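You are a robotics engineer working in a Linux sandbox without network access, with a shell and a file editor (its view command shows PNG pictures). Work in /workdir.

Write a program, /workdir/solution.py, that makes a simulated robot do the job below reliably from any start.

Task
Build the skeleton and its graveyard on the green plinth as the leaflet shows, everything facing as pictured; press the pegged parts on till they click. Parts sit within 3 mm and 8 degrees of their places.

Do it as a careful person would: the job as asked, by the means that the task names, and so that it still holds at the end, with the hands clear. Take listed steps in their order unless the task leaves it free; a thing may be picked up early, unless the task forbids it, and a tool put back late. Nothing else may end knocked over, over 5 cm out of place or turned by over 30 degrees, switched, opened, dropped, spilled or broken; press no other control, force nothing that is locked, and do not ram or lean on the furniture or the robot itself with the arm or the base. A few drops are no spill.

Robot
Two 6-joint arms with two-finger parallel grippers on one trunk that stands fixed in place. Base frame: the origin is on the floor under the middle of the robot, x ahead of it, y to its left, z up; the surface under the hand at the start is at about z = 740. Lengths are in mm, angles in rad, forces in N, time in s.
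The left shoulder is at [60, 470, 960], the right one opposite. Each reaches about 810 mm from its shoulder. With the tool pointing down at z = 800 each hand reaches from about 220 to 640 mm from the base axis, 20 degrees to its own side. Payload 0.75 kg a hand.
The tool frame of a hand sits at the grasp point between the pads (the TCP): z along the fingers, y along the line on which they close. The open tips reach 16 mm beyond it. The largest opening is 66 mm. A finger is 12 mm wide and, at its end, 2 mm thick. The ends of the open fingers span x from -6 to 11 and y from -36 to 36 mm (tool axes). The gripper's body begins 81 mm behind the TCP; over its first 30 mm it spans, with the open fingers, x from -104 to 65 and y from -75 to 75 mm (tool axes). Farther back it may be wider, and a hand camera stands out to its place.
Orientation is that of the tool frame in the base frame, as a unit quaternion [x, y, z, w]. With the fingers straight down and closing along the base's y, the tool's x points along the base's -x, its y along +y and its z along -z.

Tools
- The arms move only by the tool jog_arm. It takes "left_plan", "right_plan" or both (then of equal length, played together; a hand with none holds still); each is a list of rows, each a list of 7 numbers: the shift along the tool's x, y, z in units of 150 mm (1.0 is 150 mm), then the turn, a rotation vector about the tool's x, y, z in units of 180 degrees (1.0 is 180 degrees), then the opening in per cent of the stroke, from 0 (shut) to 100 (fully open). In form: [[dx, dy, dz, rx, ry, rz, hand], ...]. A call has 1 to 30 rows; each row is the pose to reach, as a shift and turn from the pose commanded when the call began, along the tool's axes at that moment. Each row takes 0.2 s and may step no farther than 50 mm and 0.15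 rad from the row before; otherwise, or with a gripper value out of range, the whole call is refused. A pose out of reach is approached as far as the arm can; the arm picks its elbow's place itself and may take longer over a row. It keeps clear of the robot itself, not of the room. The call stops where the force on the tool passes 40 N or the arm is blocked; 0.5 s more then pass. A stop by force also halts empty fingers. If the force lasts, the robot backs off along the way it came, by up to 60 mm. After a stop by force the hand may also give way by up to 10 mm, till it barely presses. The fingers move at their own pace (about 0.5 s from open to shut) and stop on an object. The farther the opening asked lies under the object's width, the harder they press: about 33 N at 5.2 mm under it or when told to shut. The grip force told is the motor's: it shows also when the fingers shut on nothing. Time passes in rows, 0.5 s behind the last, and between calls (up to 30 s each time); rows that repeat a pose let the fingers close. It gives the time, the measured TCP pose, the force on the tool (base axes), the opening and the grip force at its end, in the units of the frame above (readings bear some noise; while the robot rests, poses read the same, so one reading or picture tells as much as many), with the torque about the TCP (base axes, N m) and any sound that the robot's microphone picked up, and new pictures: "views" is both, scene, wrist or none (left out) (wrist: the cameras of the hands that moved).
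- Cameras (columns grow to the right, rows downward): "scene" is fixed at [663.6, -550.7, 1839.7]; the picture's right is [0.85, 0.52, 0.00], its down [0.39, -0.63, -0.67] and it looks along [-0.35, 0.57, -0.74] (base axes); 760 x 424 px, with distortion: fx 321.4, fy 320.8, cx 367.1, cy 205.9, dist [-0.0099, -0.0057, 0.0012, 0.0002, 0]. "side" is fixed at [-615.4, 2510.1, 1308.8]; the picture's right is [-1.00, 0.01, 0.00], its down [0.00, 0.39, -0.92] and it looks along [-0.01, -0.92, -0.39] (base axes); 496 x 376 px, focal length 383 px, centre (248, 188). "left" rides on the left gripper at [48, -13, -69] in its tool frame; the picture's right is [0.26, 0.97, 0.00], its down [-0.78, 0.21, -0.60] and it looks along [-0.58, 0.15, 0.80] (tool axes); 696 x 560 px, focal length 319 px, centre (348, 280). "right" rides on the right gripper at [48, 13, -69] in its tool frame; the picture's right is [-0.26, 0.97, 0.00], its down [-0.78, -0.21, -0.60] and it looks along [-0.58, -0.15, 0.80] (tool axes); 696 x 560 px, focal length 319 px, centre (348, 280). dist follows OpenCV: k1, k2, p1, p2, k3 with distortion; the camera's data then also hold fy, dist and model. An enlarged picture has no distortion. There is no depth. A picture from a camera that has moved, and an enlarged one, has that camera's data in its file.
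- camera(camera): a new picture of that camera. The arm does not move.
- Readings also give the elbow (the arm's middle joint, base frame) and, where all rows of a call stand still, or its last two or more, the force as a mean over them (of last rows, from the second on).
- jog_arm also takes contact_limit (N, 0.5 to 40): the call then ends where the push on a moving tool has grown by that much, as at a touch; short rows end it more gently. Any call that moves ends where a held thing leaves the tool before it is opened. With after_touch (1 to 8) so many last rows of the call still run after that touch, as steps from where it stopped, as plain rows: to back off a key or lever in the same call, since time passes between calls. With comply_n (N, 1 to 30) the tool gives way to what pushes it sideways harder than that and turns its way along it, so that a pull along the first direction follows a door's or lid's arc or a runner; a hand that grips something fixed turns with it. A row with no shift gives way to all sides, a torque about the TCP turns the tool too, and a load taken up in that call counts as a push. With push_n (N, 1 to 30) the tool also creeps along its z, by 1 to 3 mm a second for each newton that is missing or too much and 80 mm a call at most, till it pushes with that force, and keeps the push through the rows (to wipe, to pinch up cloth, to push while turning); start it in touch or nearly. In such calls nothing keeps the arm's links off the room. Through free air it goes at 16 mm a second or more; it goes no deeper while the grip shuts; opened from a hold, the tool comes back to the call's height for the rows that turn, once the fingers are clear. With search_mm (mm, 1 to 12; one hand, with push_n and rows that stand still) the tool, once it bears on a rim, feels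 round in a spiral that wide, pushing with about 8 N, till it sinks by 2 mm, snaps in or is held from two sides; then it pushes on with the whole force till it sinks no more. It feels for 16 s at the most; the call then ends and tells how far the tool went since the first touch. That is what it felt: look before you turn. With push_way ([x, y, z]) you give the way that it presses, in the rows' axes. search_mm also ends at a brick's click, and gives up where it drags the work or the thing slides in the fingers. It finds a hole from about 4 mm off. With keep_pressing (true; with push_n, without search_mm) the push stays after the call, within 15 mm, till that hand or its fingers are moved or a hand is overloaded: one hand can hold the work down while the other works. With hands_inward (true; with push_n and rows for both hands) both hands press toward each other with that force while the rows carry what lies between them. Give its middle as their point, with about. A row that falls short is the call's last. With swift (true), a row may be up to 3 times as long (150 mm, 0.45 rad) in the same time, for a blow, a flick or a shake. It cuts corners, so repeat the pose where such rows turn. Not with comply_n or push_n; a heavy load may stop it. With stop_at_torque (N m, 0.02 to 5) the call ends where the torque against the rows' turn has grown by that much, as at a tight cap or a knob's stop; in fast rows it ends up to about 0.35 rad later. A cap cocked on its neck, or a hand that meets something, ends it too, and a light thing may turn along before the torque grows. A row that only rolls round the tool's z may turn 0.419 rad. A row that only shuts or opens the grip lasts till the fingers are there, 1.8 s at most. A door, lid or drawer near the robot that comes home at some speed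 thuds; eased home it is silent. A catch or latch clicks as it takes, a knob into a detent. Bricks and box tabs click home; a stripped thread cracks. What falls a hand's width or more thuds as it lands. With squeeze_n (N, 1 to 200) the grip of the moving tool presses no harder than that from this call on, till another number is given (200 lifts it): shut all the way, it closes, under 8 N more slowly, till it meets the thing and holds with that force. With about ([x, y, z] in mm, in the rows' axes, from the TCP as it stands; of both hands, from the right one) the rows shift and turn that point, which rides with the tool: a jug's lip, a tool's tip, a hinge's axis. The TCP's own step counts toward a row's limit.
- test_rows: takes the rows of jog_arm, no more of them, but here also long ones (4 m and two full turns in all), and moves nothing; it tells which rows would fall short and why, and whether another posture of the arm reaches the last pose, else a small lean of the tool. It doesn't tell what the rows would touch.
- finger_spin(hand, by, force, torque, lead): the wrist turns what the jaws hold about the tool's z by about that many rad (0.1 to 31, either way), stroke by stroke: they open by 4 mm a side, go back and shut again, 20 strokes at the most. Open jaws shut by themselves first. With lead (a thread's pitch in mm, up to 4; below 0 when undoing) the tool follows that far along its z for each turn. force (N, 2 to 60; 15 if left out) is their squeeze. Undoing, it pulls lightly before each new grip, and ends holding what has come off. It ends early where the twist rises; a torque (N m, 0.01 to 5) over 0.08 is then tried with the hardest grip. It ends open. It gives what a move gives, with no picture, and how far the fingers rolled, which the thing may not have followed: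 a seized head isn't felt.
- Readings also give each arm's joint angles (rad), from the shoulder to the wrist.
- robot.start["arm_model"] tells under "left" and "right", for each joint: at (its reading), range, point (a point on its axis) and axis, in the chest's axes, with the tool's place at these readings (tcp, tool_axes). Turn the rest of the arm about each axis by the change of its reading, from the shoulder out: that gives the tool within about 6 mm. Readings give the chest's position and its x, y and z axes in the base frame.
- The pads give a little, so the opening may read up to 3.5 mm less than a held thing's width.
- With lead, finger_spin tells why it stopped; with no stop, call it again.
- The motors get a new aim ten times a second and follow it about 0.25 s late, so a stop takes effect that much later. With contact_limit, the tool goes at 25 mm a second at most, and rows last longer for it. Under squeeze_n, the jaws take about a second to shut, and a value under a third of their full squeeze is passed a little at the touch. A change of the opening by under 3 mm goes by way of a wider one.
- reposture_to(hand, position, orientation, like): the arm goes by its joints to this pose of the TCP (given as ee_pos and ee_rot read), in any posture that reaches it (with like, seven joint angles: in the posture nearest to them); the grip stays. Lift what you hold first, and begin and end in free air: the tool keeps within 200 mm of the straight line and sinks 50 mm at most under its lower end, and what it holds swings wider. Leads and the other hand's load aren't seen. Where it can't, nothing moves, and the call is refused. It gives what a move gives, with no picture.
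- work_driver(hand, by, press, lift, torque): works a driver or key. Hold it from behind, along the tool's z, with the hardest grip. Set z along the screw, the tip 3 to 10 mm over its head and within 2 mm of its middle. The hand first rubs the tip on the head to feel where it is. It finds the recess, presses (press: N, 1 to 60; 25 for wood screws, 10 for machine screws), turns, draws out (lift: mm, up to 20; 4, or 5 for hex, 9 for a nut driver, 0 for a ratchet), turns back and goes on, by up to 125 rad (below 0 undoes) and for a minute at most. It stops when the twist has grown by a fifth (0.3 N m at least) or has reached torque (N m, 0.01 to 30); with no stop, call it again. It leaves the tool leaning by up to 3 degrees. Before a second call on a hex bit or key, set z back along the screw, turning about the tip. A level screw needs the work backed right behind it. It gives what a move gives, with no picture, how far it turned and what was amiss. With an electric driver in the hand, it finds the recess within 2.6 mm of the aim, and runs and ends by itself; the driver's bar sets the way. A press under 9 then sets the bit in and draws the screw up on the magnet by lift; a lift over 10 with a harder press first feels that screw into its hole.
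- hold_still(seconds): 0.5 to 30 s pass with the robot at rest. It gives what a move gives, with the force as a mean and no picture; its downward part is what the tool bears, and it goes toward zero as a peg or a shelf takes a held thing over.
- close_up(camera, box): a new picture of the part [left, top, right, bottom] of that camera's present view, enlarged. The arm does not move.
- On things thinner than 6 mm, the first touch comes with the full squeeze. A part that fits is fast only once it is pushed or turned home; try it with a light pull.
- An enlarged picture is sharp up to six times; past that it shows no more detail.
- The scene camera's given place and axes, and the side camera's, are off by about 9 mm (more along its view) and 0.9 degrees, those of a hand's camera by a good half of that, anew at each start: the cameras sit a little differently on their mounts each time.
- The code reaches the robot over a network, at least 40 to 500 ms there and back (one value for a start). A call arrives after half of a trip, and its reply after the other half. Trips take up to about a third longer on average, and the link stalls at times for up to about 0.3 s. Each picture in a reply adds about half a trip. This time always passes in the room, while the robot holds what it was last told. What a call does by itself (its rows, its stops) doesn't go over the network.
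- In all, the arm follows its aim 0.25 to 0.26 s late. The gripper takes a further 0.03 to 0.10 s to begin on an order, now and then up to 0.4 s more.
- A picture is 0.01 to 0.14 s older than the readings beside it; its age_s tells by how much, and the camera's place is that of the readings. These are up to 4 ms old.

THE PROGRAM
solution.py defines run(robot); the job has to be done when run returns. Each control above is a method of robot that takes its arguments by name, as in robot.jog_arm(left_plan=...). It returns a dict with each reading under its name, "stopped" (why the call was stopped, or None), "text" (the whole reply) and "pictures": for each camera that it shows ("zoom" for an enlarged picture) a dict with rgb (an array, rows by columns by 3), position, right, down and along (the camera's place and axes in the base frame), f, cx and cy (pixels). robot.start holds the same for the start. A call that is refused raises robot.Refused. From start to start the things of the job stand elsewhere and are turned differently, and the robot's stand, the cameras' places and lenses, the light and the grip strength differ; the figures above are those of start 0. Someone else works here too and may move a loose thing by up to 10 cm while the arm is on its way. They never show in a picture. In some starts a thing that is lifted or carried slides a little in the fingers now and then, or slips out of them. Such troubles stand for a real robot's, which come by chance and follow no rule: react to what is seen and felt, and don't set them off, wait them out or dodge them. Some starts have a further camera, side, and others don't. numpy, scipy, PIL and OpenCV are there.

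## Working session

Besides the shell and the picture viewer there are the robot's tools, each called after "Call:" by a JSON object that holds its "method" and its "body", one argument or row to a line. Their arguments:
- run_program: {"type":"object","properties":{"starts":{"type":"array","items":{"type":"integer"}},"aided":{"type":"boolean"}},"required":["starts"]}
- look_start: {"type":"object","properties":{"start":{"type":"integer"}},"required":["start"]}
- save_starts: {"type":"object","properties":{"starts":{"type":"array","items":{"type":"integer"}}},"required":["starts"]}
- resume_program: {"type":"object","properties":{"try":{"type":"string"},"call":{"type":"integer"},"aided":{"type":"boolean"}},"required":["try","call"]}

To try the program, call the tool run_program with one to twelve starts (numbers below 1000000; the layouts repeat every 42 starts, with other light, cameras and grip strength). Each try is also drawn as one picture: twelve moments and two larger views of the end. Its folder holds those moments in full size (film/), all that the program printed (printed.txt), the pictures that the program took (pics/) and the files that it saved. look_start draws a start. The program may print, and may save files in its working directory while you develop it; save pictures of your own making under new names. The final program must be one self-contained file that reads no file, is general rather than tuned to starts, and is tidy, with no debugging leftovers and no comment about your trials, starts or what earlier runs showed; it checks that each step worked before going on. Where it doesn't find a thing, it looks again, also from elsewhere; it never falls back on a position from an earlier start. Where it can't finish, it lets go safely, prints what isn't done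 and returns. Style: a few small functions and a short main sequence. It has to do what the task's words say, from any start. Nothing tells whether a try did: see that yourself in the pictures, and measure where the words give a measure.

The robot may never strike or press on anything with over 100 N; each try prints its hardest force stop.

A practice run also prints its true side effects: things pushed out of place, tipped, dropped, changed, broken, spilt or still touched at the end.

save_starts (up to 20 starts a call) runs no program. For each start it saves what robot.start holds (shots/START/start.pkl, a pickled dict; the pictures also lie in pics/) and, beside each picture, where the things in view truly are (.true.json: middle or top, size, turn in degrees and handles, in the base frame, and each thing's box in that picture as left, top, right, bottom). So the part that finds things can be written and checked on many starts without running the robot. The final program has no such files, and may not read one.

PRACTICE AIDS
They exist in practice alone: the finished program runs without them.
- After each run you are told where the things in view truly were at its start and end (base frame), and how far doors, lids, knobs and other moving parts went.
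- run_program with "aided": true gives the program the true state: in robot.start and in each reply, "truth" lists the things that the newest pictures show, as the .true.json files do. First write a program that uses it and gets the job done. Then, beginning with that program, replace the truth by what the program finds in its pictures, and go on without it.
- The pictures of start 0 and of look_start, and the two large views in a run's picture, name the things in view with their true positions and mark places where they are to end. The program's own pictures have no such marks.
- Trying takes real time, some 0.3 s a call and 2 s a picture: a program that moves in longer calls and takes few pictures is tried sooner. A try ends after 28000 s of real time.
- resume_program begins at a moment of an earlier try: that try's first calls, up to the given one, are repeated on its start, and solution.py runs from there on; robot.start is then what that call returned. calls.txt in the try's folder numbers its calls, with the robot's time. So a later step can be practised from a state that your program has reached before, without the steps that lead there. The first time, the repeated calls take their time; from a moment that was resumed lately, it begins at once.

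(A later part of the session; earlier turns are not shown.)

View /tmp/m.png

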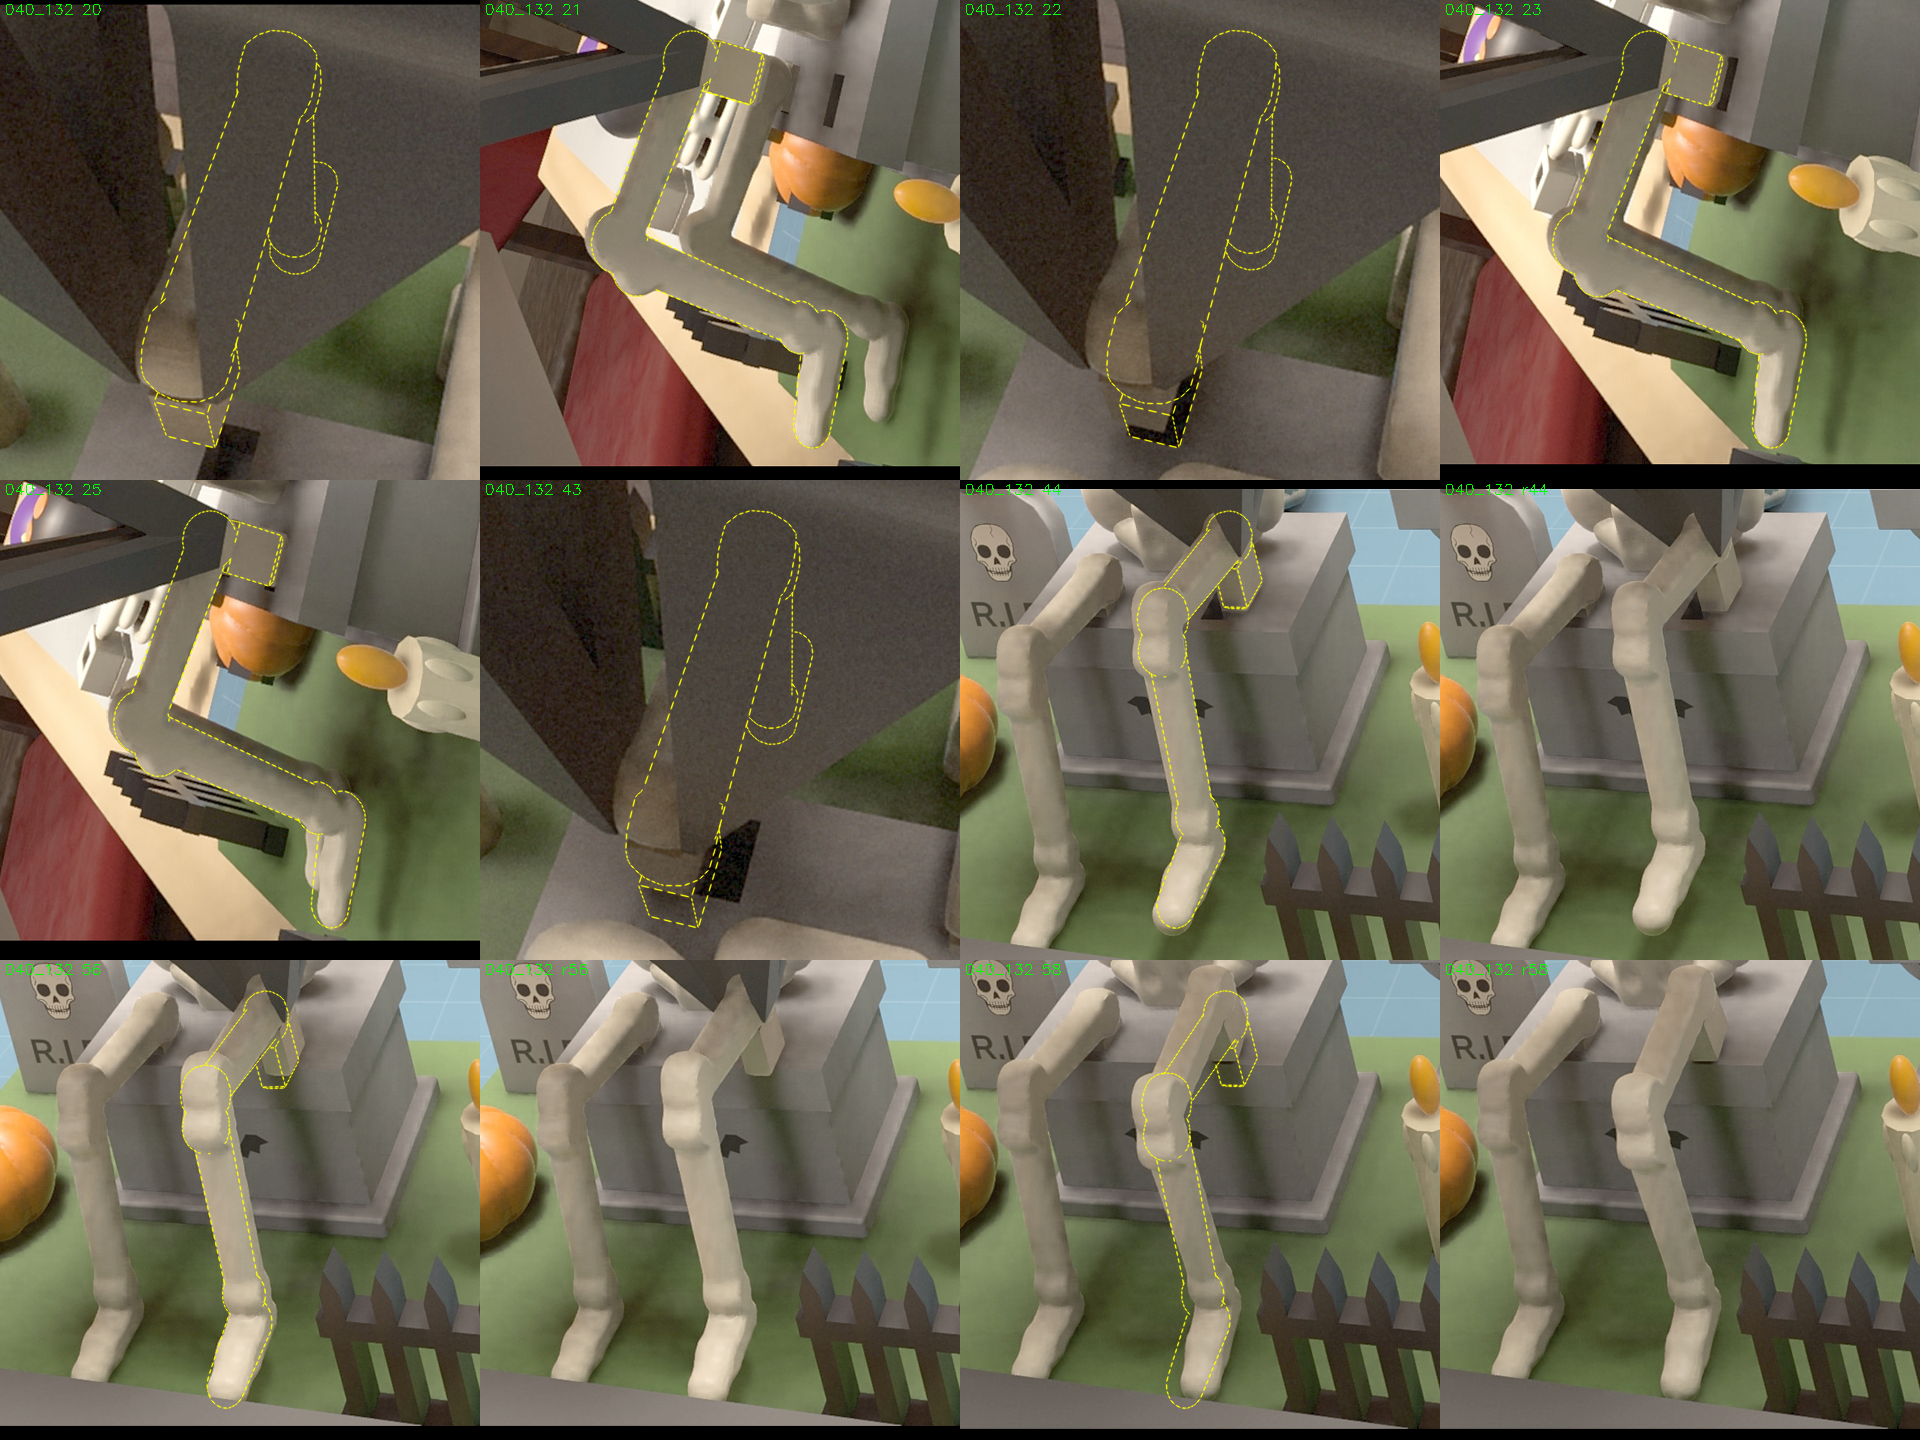

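```bash
cd /workdir; grep -B4 -A5 "STOP" runs/040_start145/out.txt | cut -c1-420; echo; awk '/===== RAVEN/{c++} /===== PELV/{c++} c==1' runs/040_start159/out.txt | grep -v "dip\|aimed" | cut -c1-330 | head -40; echo; awk '/===== SKULL/{c++} /===== HAT/{c++} c==1' runs/040_start163/out.txt | cut -c1-200 | head -20
```

```text
  plan hat right cost 1.26 lean 10.0 10.0 w 26 from [ 234.7 -329.6] goal [315.2   2.3 942.7   0.    0.   91.7]
  locate hat 0.67 6.74 [-0.8 -0.   0.2  0.   0.9  1. ]
  sighted hat 0.61 [-0.3 -0.   0.4  0.6  0.5  0.5]
  sighted hat 0.69 [-0.3 -0.3  1.8  0.  -0.8  0.7]
STOP None [ 0.8 -1.1  2.3 -0.2  0.5 -0.4] [ 0.2 -0.7  2.9] right hand out of reach, approached as far as the arm can: row 1 (row 1: the arm would meet the robot's body; short by 6.0 mm and 0.017 rad) | right joints allow a turn about the tool's z of: [0.0, -2.443]
TROUBLE Trouble('the arm could not get there')
  plan hat right cost 1.26 lean 10.0 10.0 w 26 from [ 234.2 -329.7] goal [315.2   2.3 942.7   0.    0.   91.7]
  locate hat 0.74 6.14 [-0.1  0.2  0.4  0.7 -0.4 -1.1]
  sighted hat 0.62 [ 0.   0.1  0.4  0.7 -0.4 -0.6]
  sighted hat 0.7 [-0.4 -0.4  1.7 -0.  -0.1  0.5]

===== RAVEN call 630 real 2274
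   refused row 29: the arm would meet the robot's body; short by 4.0 mm and 0.0 r
   refused row 30: the arm would meet the robot's body; short by 4.0 mm and 0.0 r
   refused row 30: the arm would meet the robot's body; short by 4.0 mm and 0.0 r
   refused row 29: the arm would meet the robot's body; short by 4.0 mm and 0.0 r
   refused row 30: the arm would meet the robot's body; short by 4.0 mm and 0.0 r
   refused row 30: the arm would meet the robot's body; short by 4.0 mm and 0.0 r
  plan raven right cost 4.15 lean 20.0 20.0 w 15 from [ 229.5 -362.2] goal [ 333.  -220.8  740.    -0.    -0.   -90. ]
  locate raven 0.63 3.77 [ 0.4  1.1 -0.3 -0.2 -0.2  0.4]
  sighted raven 0.54 [ 0.2 -0.1 -0.3 -0.1 -0.1  0. ]
  sighted raven 0.5 [ 0.2 -0.2 -0.3 -0.  -0.2 -0.1]
STOP None [ 0.2 -1.2  2.4  0.7  0.5 -2.6] [-1.7 -0.4  1.4] right hand out of reach, approached as far as the arm can: row 2 (row 2: the arm would meet the robot's body; short by 3.0 mm and 0.0 rad) | right joints allow a turn about the tool's z of: [3.316, -0.524]
TROUBLE Trouble('the arm could not get there')
  plan raven right cost 4.15 lean 20.0 20.0 w 15 from [ 228.4 -362.7] goal [ 333.  -220.8  740.    -0.    -0.   -90. ]
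  locate raven 0.63 3.95 [ 0.1 -0.2 -0.1 -0.1 -0.4 -0.3]
  sighted raven 0.54 [ 0.2 -0.  -0.2 -0.  -0.2  0.1]
  sighted raven 0.51 [ 0.2  0.1 -0.  -0.1 -0.1  0. ]
STOP None [ 0.2 -1.2  2.4  0.8  0.5 -2.6] [ 1.8 -0.2  3.3] right hand out of reach, approached as far as the arm can: row 1 (row 1: the arm would meet the robot's body; short by 4.0 mm and 0.017 rad) | right joints allow a turn about the tool's z of: [3.316, -0.524]
TROUBLE Trouble('the arm could not get there')
  plan skull right cost 1.07 lean 0.0 0.0 w 39 from [ 293.6 -320.1] goal [ 413.6 -212.1  740.    -0.    -0.   -90. ]
  locate skull 0.7 5.66 [-0.5  1.2  1.7 -0.4 -0.2  0.2]
  sighted skull 0.65 [ 0.  -0.4  1.5 -0.3 -0.1 -0.1]
  sighted skull 0.61 [-0.2 -0.1  0.9  0.2 -0.1  0.2]
  width 38.6 39 [-0.5  0.   0. ]
  set down [-0.5 -0.3 -0.2 -0.2  0.   0.2]
  plan raven right cost 3.36 lean 20.0 20.0 w 15 from [ 228.6 -362.7] goal [ 285.  -364.8  740.    -0.    -0.   -90. ]
  locate raven 0.65 4.09 [-0.2  0.1  0.3  0.1 -0.6 -0.2]
  sighted raven 0.56 [ 0.1 -0.  -0.1  0.  -0.3  0.2]
  sighted raven 0.5 [ 0.6 -0.1 -0.  -0.1 -0.2 -0.1]
STOP None [ 0.2 -1.2  2.4  0.8  0.5 -2.6] [0.1 1.  3.2] right hand out of reach, approached as far as the arm can: row 3 (row 3: the arm would meet the robot's body; short by 3.0 mm and 0.0 rad) | right joints allow a turn about the tool's z of: [3.316, -0.349]
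TROUBLE Trouble('the arm could not get there')
  plan raven right cost 3.37 lean 20.0 20.0 w 15 from [ 228.7 -362.9] goal [ 285.  -364.8  740.    -0.    -0.   -90. ]
  locate raven 0.63 3.85 [ 0.5 -0.  -0.3 -0.1 -0.2  0.3]
  sighted raven 0.53 [ 0.3 -0.1 -0.3 -0.  -0.2  0.1]
  sighted raven 0.51 [-0.3 -0.1  0.2 -0.  -0.4 -0.4]
  width 13.9 15 [ 0.7  0.  -0.1]
  set down [ 0.6  0.8 -0.6  0.1 -0.2 -0.2]
  plan raven right cost 3.4 lean 10.0 10.0 w 15 from [ 285.  -364.8] goal [344.1  58.2 805.    0.    0.  -88.8]
  locate raven 0.6 3.34 [ 1.4  1.7  1.1 -0.3 -0.1 -1.8]
  sighted raven 0.51 [-0.2  0.   0.8 -0.2  0.1 -0.3]

===== SKULL call 1178 real 3741
  plan skull right cost 0.0 lean 0.0 0.0 w 39 from [ 322.6 -269.1] goal [329.4  -2.8 883.3   0.    0.  -88.8]
  locate skull 0.69 5.32 [-0.5  0.6  1.4 -0.4 -0.1  0.4]
  sighted skull 0.64 [-0.  -0.6  1.3 -0.5 -0.  -0.1]
  sighted skull 0.62 [-0.1  0.1  0.9  0.2 -0.   0.1]
  width 38.6 39 [-0.2  0.  -0.2]
  lock right 0.65 1845.29 [ 0.9  0.   0.1  0.1  0.1 -0.3]
  watch 0.33 270 [-0.2 -0.9 -0.3] [-0.3 -0.8  1.4 -1.3  1.6  0.6]
  lock left 0.64 3781.9 [ 0.2 -0.7  1.  -0.1 -0.2 -0.1]
  measure [-0.9 -0.6 25.9  0.1  0.3  0.1] dH [ 0.6  0.2 -0.1 -0.1  0.3 -0.2] dB [-0.1  0.2  0.6] [ 0.2 -0.2 -0.3] 0.66 0.68 0.53 0.65 0.54 0.55
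    aimed 0 [-0.2 -0.1  9.5] 0.33
  measure [-0.3  0.1  9.7 -0.2  0.3  0.2] dH [-0.3 -0.2 -0.1 -0.1 -0.  -0.3] dB [ 0.2  0.1 -0.1] [ 0.1  0.  -0. ] 0.64 0.64 0.50 0.58 0.50 0.53
    aimed 0 [-0.3  0.1  9.7] 0.14
    dip 0 [ 0.7 -0.8  6.9]
    dip 4 [ 0.3 -0.6  6.8]
    dip 6 [ 0.6 -0.8  6.9]
    dip 8 [-0.5  0.   6.6]
  measure [ 0.5  1.4  1.6 -0.3 -0.3  0.6] dH [-1.7 -0.5  2.6  0.3 -0.  -0.3] dB [-0.3  0.2  2.4] [ 0.5 -0.8 -0.2] 0.63 0.62 0.49 0.57 0.53 0.43
      | heard: snap
    aimed 2 [-0.1  0.4  8.1] 0.29
```

```bash
cd /workdir; awk '/===== GRAVE/{c++} /===== CANDLE/{c++} c==1' runs/040_start154/out.txt | grep  "measure\|watch\|press\|dip 8\|check" | cut -c1-170; echo; awk '/===== ARM/{c++} /===== SKULL/{c++} c==2' runs/040_start145/out.txt | grep  "measure\|watch\|press\|dip 8\|check\|eased" | cut -c1-170
```

```text
  watch 0.77 270 [ 0.9  0.  -0.5] [-1.6 -0.9  1.6  0.9  1.2 -1.6]
  measure [ 1.1 -0.8 22.1 -0.1  0.4  0.3] dH [-0.9 -0.1  3.4  0.2  0.5 -0.3] dB [-0.3  0.   0.9] [-0.   0.6 -0.4] 0.84 0.87 0.63 0.71 0.67 0.74
  measure [-0.8 -0.2 13.7  0.2 -0.   0.1] dH [ 0.1 -0.2  0.6  0.1 -0.   0. ] dB [ 0.4 -0.2 -0.2] [-0.2  0.1 -0.1] 0.89 0.89 0.62 0.70 0.66 0.74
  measure [ 0.3 -0.4  0.7 -0.3 -0.9  0.4] dH [ 0.1 -0.  -0.3  0.2 -0.5  0. ] dB [ 2.6 -1.6  0.7] [ 2.4 -1.5 -0.1] 0.89 0.89 0.58 0.66 0.76 0.72
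    press 2 [ 0.4  0.  -0.1 -0.3 -1.   0.4] [-3.5 -5.2  2.5] 7.0
  measure [-0.4  0.5  2.1  0.2 -0.6  0.5] dH [-0.1 -0.1  0.3 -0.1 -0.   0.1] dB [-0.5  0.5 -0.1] [-0.8  0.7  0.2] 0.91 0.91 0.60 0.68 0.69 0.72
  measure [-0.6  0.1 12.4  0.4  0.1  0.3] dH [-0.1  0.1  0.1 -0.   0.2 -0.1] dB [-0.9  0.6 -0.4] [-0.7  0.5  0.1] 0.88 0.88 0.63 0.69 0.66 0.73
  measure [ 0.3 -0.2  3.5 -0.1 -0.7  0.4] dH [ 0.2  0.  -0.1 -0.   0.   0. ] dB [ 1.1 -0.8  0.2] [ 1.2 -0.8 -0.2] 0.90 0.90 0.60 0.67 0.70 0.72
    press 2 [ 0.3  0.   2.7 -0.2 -1.2  0.4] [-3.8 -7.9  0. ] 7.0
    press 4 [ 1.9  0.1 -0.3 -0.2 -1.5  0.4] [-0.8 -1.4  4.9] 7.0
  measure [-0.4  0.5  2.4  0.1 -0.8  0.4] dH [ 0.1 -0.3  0.1 -0.1 -0.2 -0.1] dB [0.1 0.2 0.3] [-0.   0.3  0.2] 0.90 0.90 0.61 0.67 0.69 0.70
  measure [-0.1 -0.2 12.1  0.1 -0.1  0.1] dH [-0.3  0.3  0.   0.   0.1  0. ] dB [-0.8  0.3 -0.5] [-0.7  0.2  0.1] 0.87 0.87 0.63 0.69 0.67 0.72
  measure [ 0.3 -0.2  4.7 -0.4 -0.6  0.1] dH [-0.  -0.1 -0.1  0.  -0.   0.1] dB [ 0.6 -0.5  0.2] [ 0.5 -0.4 -0.1] 0.88 0.88 0.61 0.68 0.69 0.72
    press 2 [-0.4  1.2  0.3 -0.2 -0.6 -0. ] [-6.1 -9.3  0.2] 7.0
  measure [ 0.2 -0.   2.4 -0.2 -0.6  0.3] dH [-0.1 -0.  -0.  -0.   0.2 -0.1] dB [-1.   0.7 -0.4] [-0.8  0.6 -0. ] 0.87 0.87 0.62 0.68 0.68 0.70
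  measure [-1.   0.9 11.6 -0.   0.1 -0.1] dH [ 0.4  0.2  0.3 -0.1  0.1  0. ] dB [-0.2  0.2 -0.3] [-0.1  0.2  0.1] 0.87 0.87 0.64 0.69 0.67 0.74
  measure [ 0.   0.1  5.1 -0.2 -0.6  0.1] dH [-0.1 -0.1 -0.3  0.1 -0.2  0.1] dB [ 1.2 -0.8  0.4] [ 1.3 -0.6 -0.1] 0.90 0.90 0.63 0.67 0.69 0.73
    press 2 [ 1.2  1.   2.8 -0.1 -1.   0.1] [-3.9 -4.8  0.4] 7.0
    press 4 [ 3.3  0.3 -0.  -0.3 -1.4  0.3] [-1.1  0.1  3.8] 7.0
  measure [-0.2  0.3  1.7  0.  -1.   0.8] dH [ 0.2 -0.  -0.2  0.  -0.2 -0.1] dB [ 2.3 -0.2  1. ] [ 1.9 -0.3  0.2] 0.90 0.90 0.61 0.67 0.71 0.74
  measure [-0.1  0.4 12.6  0.2 -0.3  0.2] dH [-0.1  0.   0.2  0.   0.2  0. ] dB [-0.5 -0.1 -0.6] [-0.3 -0.  -0. ] 0.88 0.88 0.64 0.69 0.65 0.72
  measure [ 0.4 -0.2  3.8 -0.5 -1.   0.5] dH [ 0.4  0.1 -0.2  0.  -0.1 -0.2] dB [ 3.1 -1.1  0.6] [ 3.2 -1.4  0. ] 0.91 0.91 0.62 0.67 0.68 0.70
  watch 1.43 340 [ 0.7 -0.4 -0.5] [-1.8 -1.2  2.1  1.2  1.1 -0.7]
  measure [-0.1  0.2  4.2  0.1 -1.7  0.7] dH [ 0.2 -0.1  0.5 -0.3 -0.8 -0.2] dB [ 0.9 -0.4 -0.6] [ 0.1  0.4 -0.2] 0.90 0.90 0.61 0.63 0.60 0.68
    press 2 [ 1.8 -0.1  1.4  0.1 -2.4  0.8] [1.1 3.5 2. ] 7.0
    press 4 [ 3.2 -0.   0.4  0.1 -2.7  0.9] [2.7 5.5 7.9] 7.0
  measure [ 0.5  0.2  1.4 -0.1 -2.8  1.3] dH [-0.4  0.  -0.1  0.3 -0.8  0.1] dB [ 4.1 -1.2  1.4] [ 2.8 -2.2  1. ] 0.87 0.87 0.61 0.63 0.76 0.60
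  measure [-2.9  1.7 11.  -0.5  0.8 -0.5] dH [ 0.2 -0.  -0.1  0.2  1.4  0. ] dB [ 0.3 -0.9 -0.9] [ 1.4 -1.1 -0.2] 0.85 0.86 0.63 0.64 0.64 0.70
  measure [ 0.4  0.   2.5 -1.3 -0.6 -0.2] dH [-0.  -0.1 -0.6 -0.2  0.3  0.1] dB [ 0.7 -0.6 -0.3] [ 1.1 -0.5 -0.1] 0.87 0.87 0.62 0.63 0.69 0.73
    press 2 [ 1.5  0.1  0.4 -1.2 -0.8 -0.3] [1.9 4.6 1.8] 7.0
  measure [-0.2  0.2  1.9 -1.2 -0.7  0.3] dH [-0.2  0.2  0.1  0.1  0.  -0.1] dB [1. 0. 0.] [ 0.7  0.2 -0.1] 0.90 0.90 0.62 0.64 0.68 0.73
  measure [-1.5  0.1 12.4  0.3  0.1  0.3] dH [-0.3 -0.   0.1 -0.   0.2 -0. ] dB [ 0.6 -0.2 -0.7] [0.2 0.1 0.2] 0.88 0.88 0.63 0.63 0.63 0.73
  measure [ 0.4 -0.3  1.5 -0.  -0.7  0.3] dH [-0.1 -0.1  0.2 -0.  -0.1  0.1] dB [ 0.7 -0.1  0.1] [ 1.1 -0.4 -0.1] 0.90 0.90 0.62 0.64 0.79 0.72
    press 2 [-0.9  0.3 -0.7  0.1 -0.5  0.2] [1.6 1.9 2.3] 7.0
  measure [ 0.2 -0.4  0.   0.  -0.6  0.3] dH [ 0.1 -0.1  0.1  0.3 -0.1  0.1] dB [-1.1  0.1 -0.7] [-0.8  1.1 -0.3] 0.87 0.87 0.60 0.62 0.75 0.74
  check left 0.64 0.75 269.45 0.42 [ 1.2  1.5 -1.6  0.5 -0.4  0.7]

  watch 0.98 210 [-0.2  0.9 -0.3] [ 0.3 -0.8  1.8  1.5  1.5  0.1]
  measure [-1.2 -0.6 27.9  0.3 -2.1 -0.5] dH [ 1.1 -0.6  0.4 -0.4 -2.2  0.3] dB [ 0.3 -0.1 -0.4] [0.6 0.2 0.4] 0.68 0.67 0.58 0.67 0.61 0.50
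  measure [-0.7  1.  17.6  0.4 -0.3  0.3] dH [ 0.2  0.2  1.   0.1 -0.4 -0.2] dB [-0.1  0.1  0.2] [ 0.1 -0.2 -0.1] 0.68 0.67 0.56 0.64 0.60 0.47!
    dip 8 [-0.3  1.2 10.7]
  measure [-0.4 -0.5 11.5  0.8 -0.1  0.3] dH [ 0.6  0.1  0.5  0.  -0.2 -0.2] dB [ 0.9  0.1 -0.5] [ 0.6  0.1 -0.2] 0.63 0.68 0.51 0.62 0.58 0.39
  measure [ 0.5  1.5  9.8  0.5 -0.2  0.8] dH [-1.   0.2 -1.1 -0.2  0.4 -0.6] dB [-0.8 -0.2  0.5] [-0.8 -0.1  0. ] 0.69 0.68 0.54 0.64 0.58 0.36
  measure [ 0.1  1.5  7.  -0.6 -0.5  0.5] dH [ 0.5 -0.1  0.   0.   0.1  0.1] dB [-2.5 -0.5  0.1] [-1.3 -0.2  0.5] 0.69 0.69 0.54 0.61 0.59 0.50!
    press 2 [-0.1  0.6  0.7 -1.2 -0.8  0.6] [0.  0.5 4.5] 6.8
  measure [-0.6  2.   2.4 -0.6 -0.5  0.3] dH [ 0.2 -0.1 -0.1 -0.1  0.2  0.1] dB [-1.3  0.1 -0.1] [-1.2 -0.2  0.1] 0.68 0.70 0.55 0.63 0.58 0.48!
  measure [-0.5  2.1 15.1 -0.3 -0.3 -0.9] dH [ 0.   0.1  0.4  0.  -0.2  0.7] dB [-1.3 -0.2  0.1] [-0.9 -0.1  0.1] 0.70 0.66 0.55 0.62 0.62 0.70!
  measure [ 0.3  2.3  3.9 -1.1 -0.1 -0.6] dH [-1.2  0.2  0.2 -0.3  0.6 -0.3] dB [-1.9 -0.3  0.7] [-1.9  0.2 -0. ] 0.69 0.69 0.52 0.59 0.57 0.45
    press 2 [ 1.   2.2 -0.6 -1.2 -0.6 -0.6] [-0.3  1.2  3. ] 6.8
    eased [ 0.3  2.4  0.1 -1.1 -0.7 -0.5]
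  measure [-0.6  2.1  2.3 -0.9 -0.9  0.1] dH [ 1.  -0.2 -1.   0.  -0.4 -0.4] dB [ 0.  -0.2 -0.9] [-0.6 -0.6 -0.2] 0.67 0.71 0.52 0.63 0.61 0.42!
  measure [-0.8  2.8 11.6 -0.  -0.3 -0.6] dH [-0.1 -0.3  0.3 -0.  -0.1  0.4] dB [-2.4 -0.7  0.5] [-1.6 -0.4  0.4] 0.68 0.69 0.53 0.62 0.60 0.47
  measure [ 0.3  1.5  5.6 -1.2 -0.6 -0.5] dH [-0.3 -0.  -0.  -0.3  0.1 -0.2] dB [-2.1 -0.3  0.3] [-1.8 -0.2  0. ] 0.68 0.69 0.51 0.59 0.58 0.43
    press 2 [ 0.8  1.2  0.6 -1.5 -1.1 -0.5] [-3.   8.1  0.3] 6.8
    eased [ 1.  -0.6  2.8 -1.9 -1.2 -0.2]
  measure [ 0.1  1.4  3.5 -2.  -1.1 -0.2] dH [ 0.3 -0.2 -0.3  0.2  0.1 -0.1] dB [-2.2 -0.8 -0.4] [-1.9 -0.7  0.2] 0.66 0.71 0.51 0.59 0.59 0.42!
  measure [-0.2  1.7 11.9 -0.3 -0.4 -0.7] dH [ 0.3  0.1  1.2  0.1 -0.2  0.7] dB [-1.4  0.1 -0. ] [-1.4 -0.2 -0.1] 0.68 0.68 0.53 0.60 0.60 0.56!
  measure [ 0.2  1.2  4.6 -1.6 -0.6 -0.5] dH [-0.4 -0.1 -0.4  0.2  0.1 -0.4] dB [-2.9 -1.3  0.1] [-2.1 -1.   0.3] 0.67 0.70 0.51 0.58 0.59 0.50!
  watch 1.25 210 [-0.7  0.7 -0.3] [ 0.3 -0.5  1.1  1.2  1.8  0.9]
  measure [-0.4  1.3  3.8 -1.5 -0.6 -0.6] dH [ 0.4  0.2  0.9 -0.2  0.1  0.1] dB [ 0.1 -0.1 -0.2] [0.5 0.  0.1] 0.67 0.69 0.54 0.56 0.52 0.41!
    press 2 [-0.3  2.3 -0.6 -1.5 -0.9 -0.6] [-1.9  3.2  3.5] 6.8
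    eased [-0.5  1.7 -0.1 -1.6 -0.9 -0.6]
  measure [-2.1  2.3  1.8 -1.4 -1.1 -0.5] dH [ 1.8  0.2 -0.3 -0.1 -0.4 -0.2] dB [-0.4 -0.2 -1.2] [0.5 0.3 0.1] 0.68 0.71 0.52 0.55 0.56 0.45
  measure [ 0.5  0.7 11.7 -0.2 -0.3  0.1] dH [-2.1  0.2 -1.   0.3  0.3  0.4] dB [-0.1 -0.5  1.5] [-0.9 -0.3 -0.2] 0.64 0.66 0.52 0.58 0.53 0.41
  measure [-0.7  1.7  6.3 -0.1  0.2 -0.2] dH [0.8 0.  0.7 0.1 0.2 0.1] dB [-0.3  0.3 -0.1] [-0.1 -0.1 -0. ] 0.67 0.69 0.52 0.57 0.54 0.41!
    press 2 [ 1.2  0.7  1.4 -0.7 -0.7 -0.1] [-0.8  3.9  1.4] 6.8
    press 4 [ 2.   0.9  0.  -0.4 -1.3  0.2] [ 4.2 -7.2  8.6] 6.8
    eased [ 0.9  0.3  0.6 -0.4 -1.3  0.4]
  measure [-1.4  2.   1.5 -0.4 -1.   0.6] dH [ 0.1 -0.  -0.7  0.1 -0.   0.2] dB [-1.8 -2.3 -0.1] [-0.6 -1.4  0.6] 0.64 0.71 0.51 0.56 0.59 0.53!
  measure [-0.5  1.1 14.2 -0.1 -0.5 -0. ] dH [ 0.6  0.   0.7  0.2 -0.4 -0. ] dB [-0.4  0.2  0.1] [-0.5 -0.3 -0.2] 0.64 0.69 0.49 0.57 0.53 0.47!
  measure [-0.7  1.6  3.6 -1.4 -0.6 -0.3] dH [-0.2  0.  -0.1 -0.1  0.3  0.1] dB [-2.1 -1.2 -0. ] [-1.4 -0.4  0.4] 0.66 0.70 0.50 0.58 0.55 0.50!
    press 2 [-0.1  1.6  0.7 -1.2 -1.   0. ] [-0.2 -1.4  2.9] 6.8
    eased [-1.   2.6  0.6 -1.  -0.8 -0.1]
  measure [-1.4  2.2  1.2 -0.6 -0.7 -0. ] dH [-0.  -0.  -0.1  0.1 -0.   0. ] dB [-0.1 -0.5 -0.1] [-0.5 -0.9 -0.3] 0.64 0.72 0.50 0.56 0.57 0.44!
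  check right 0.59 0.34 176.22 0.49 [-0.8  1.7  0.9 -0.3  1.   1.2]
```

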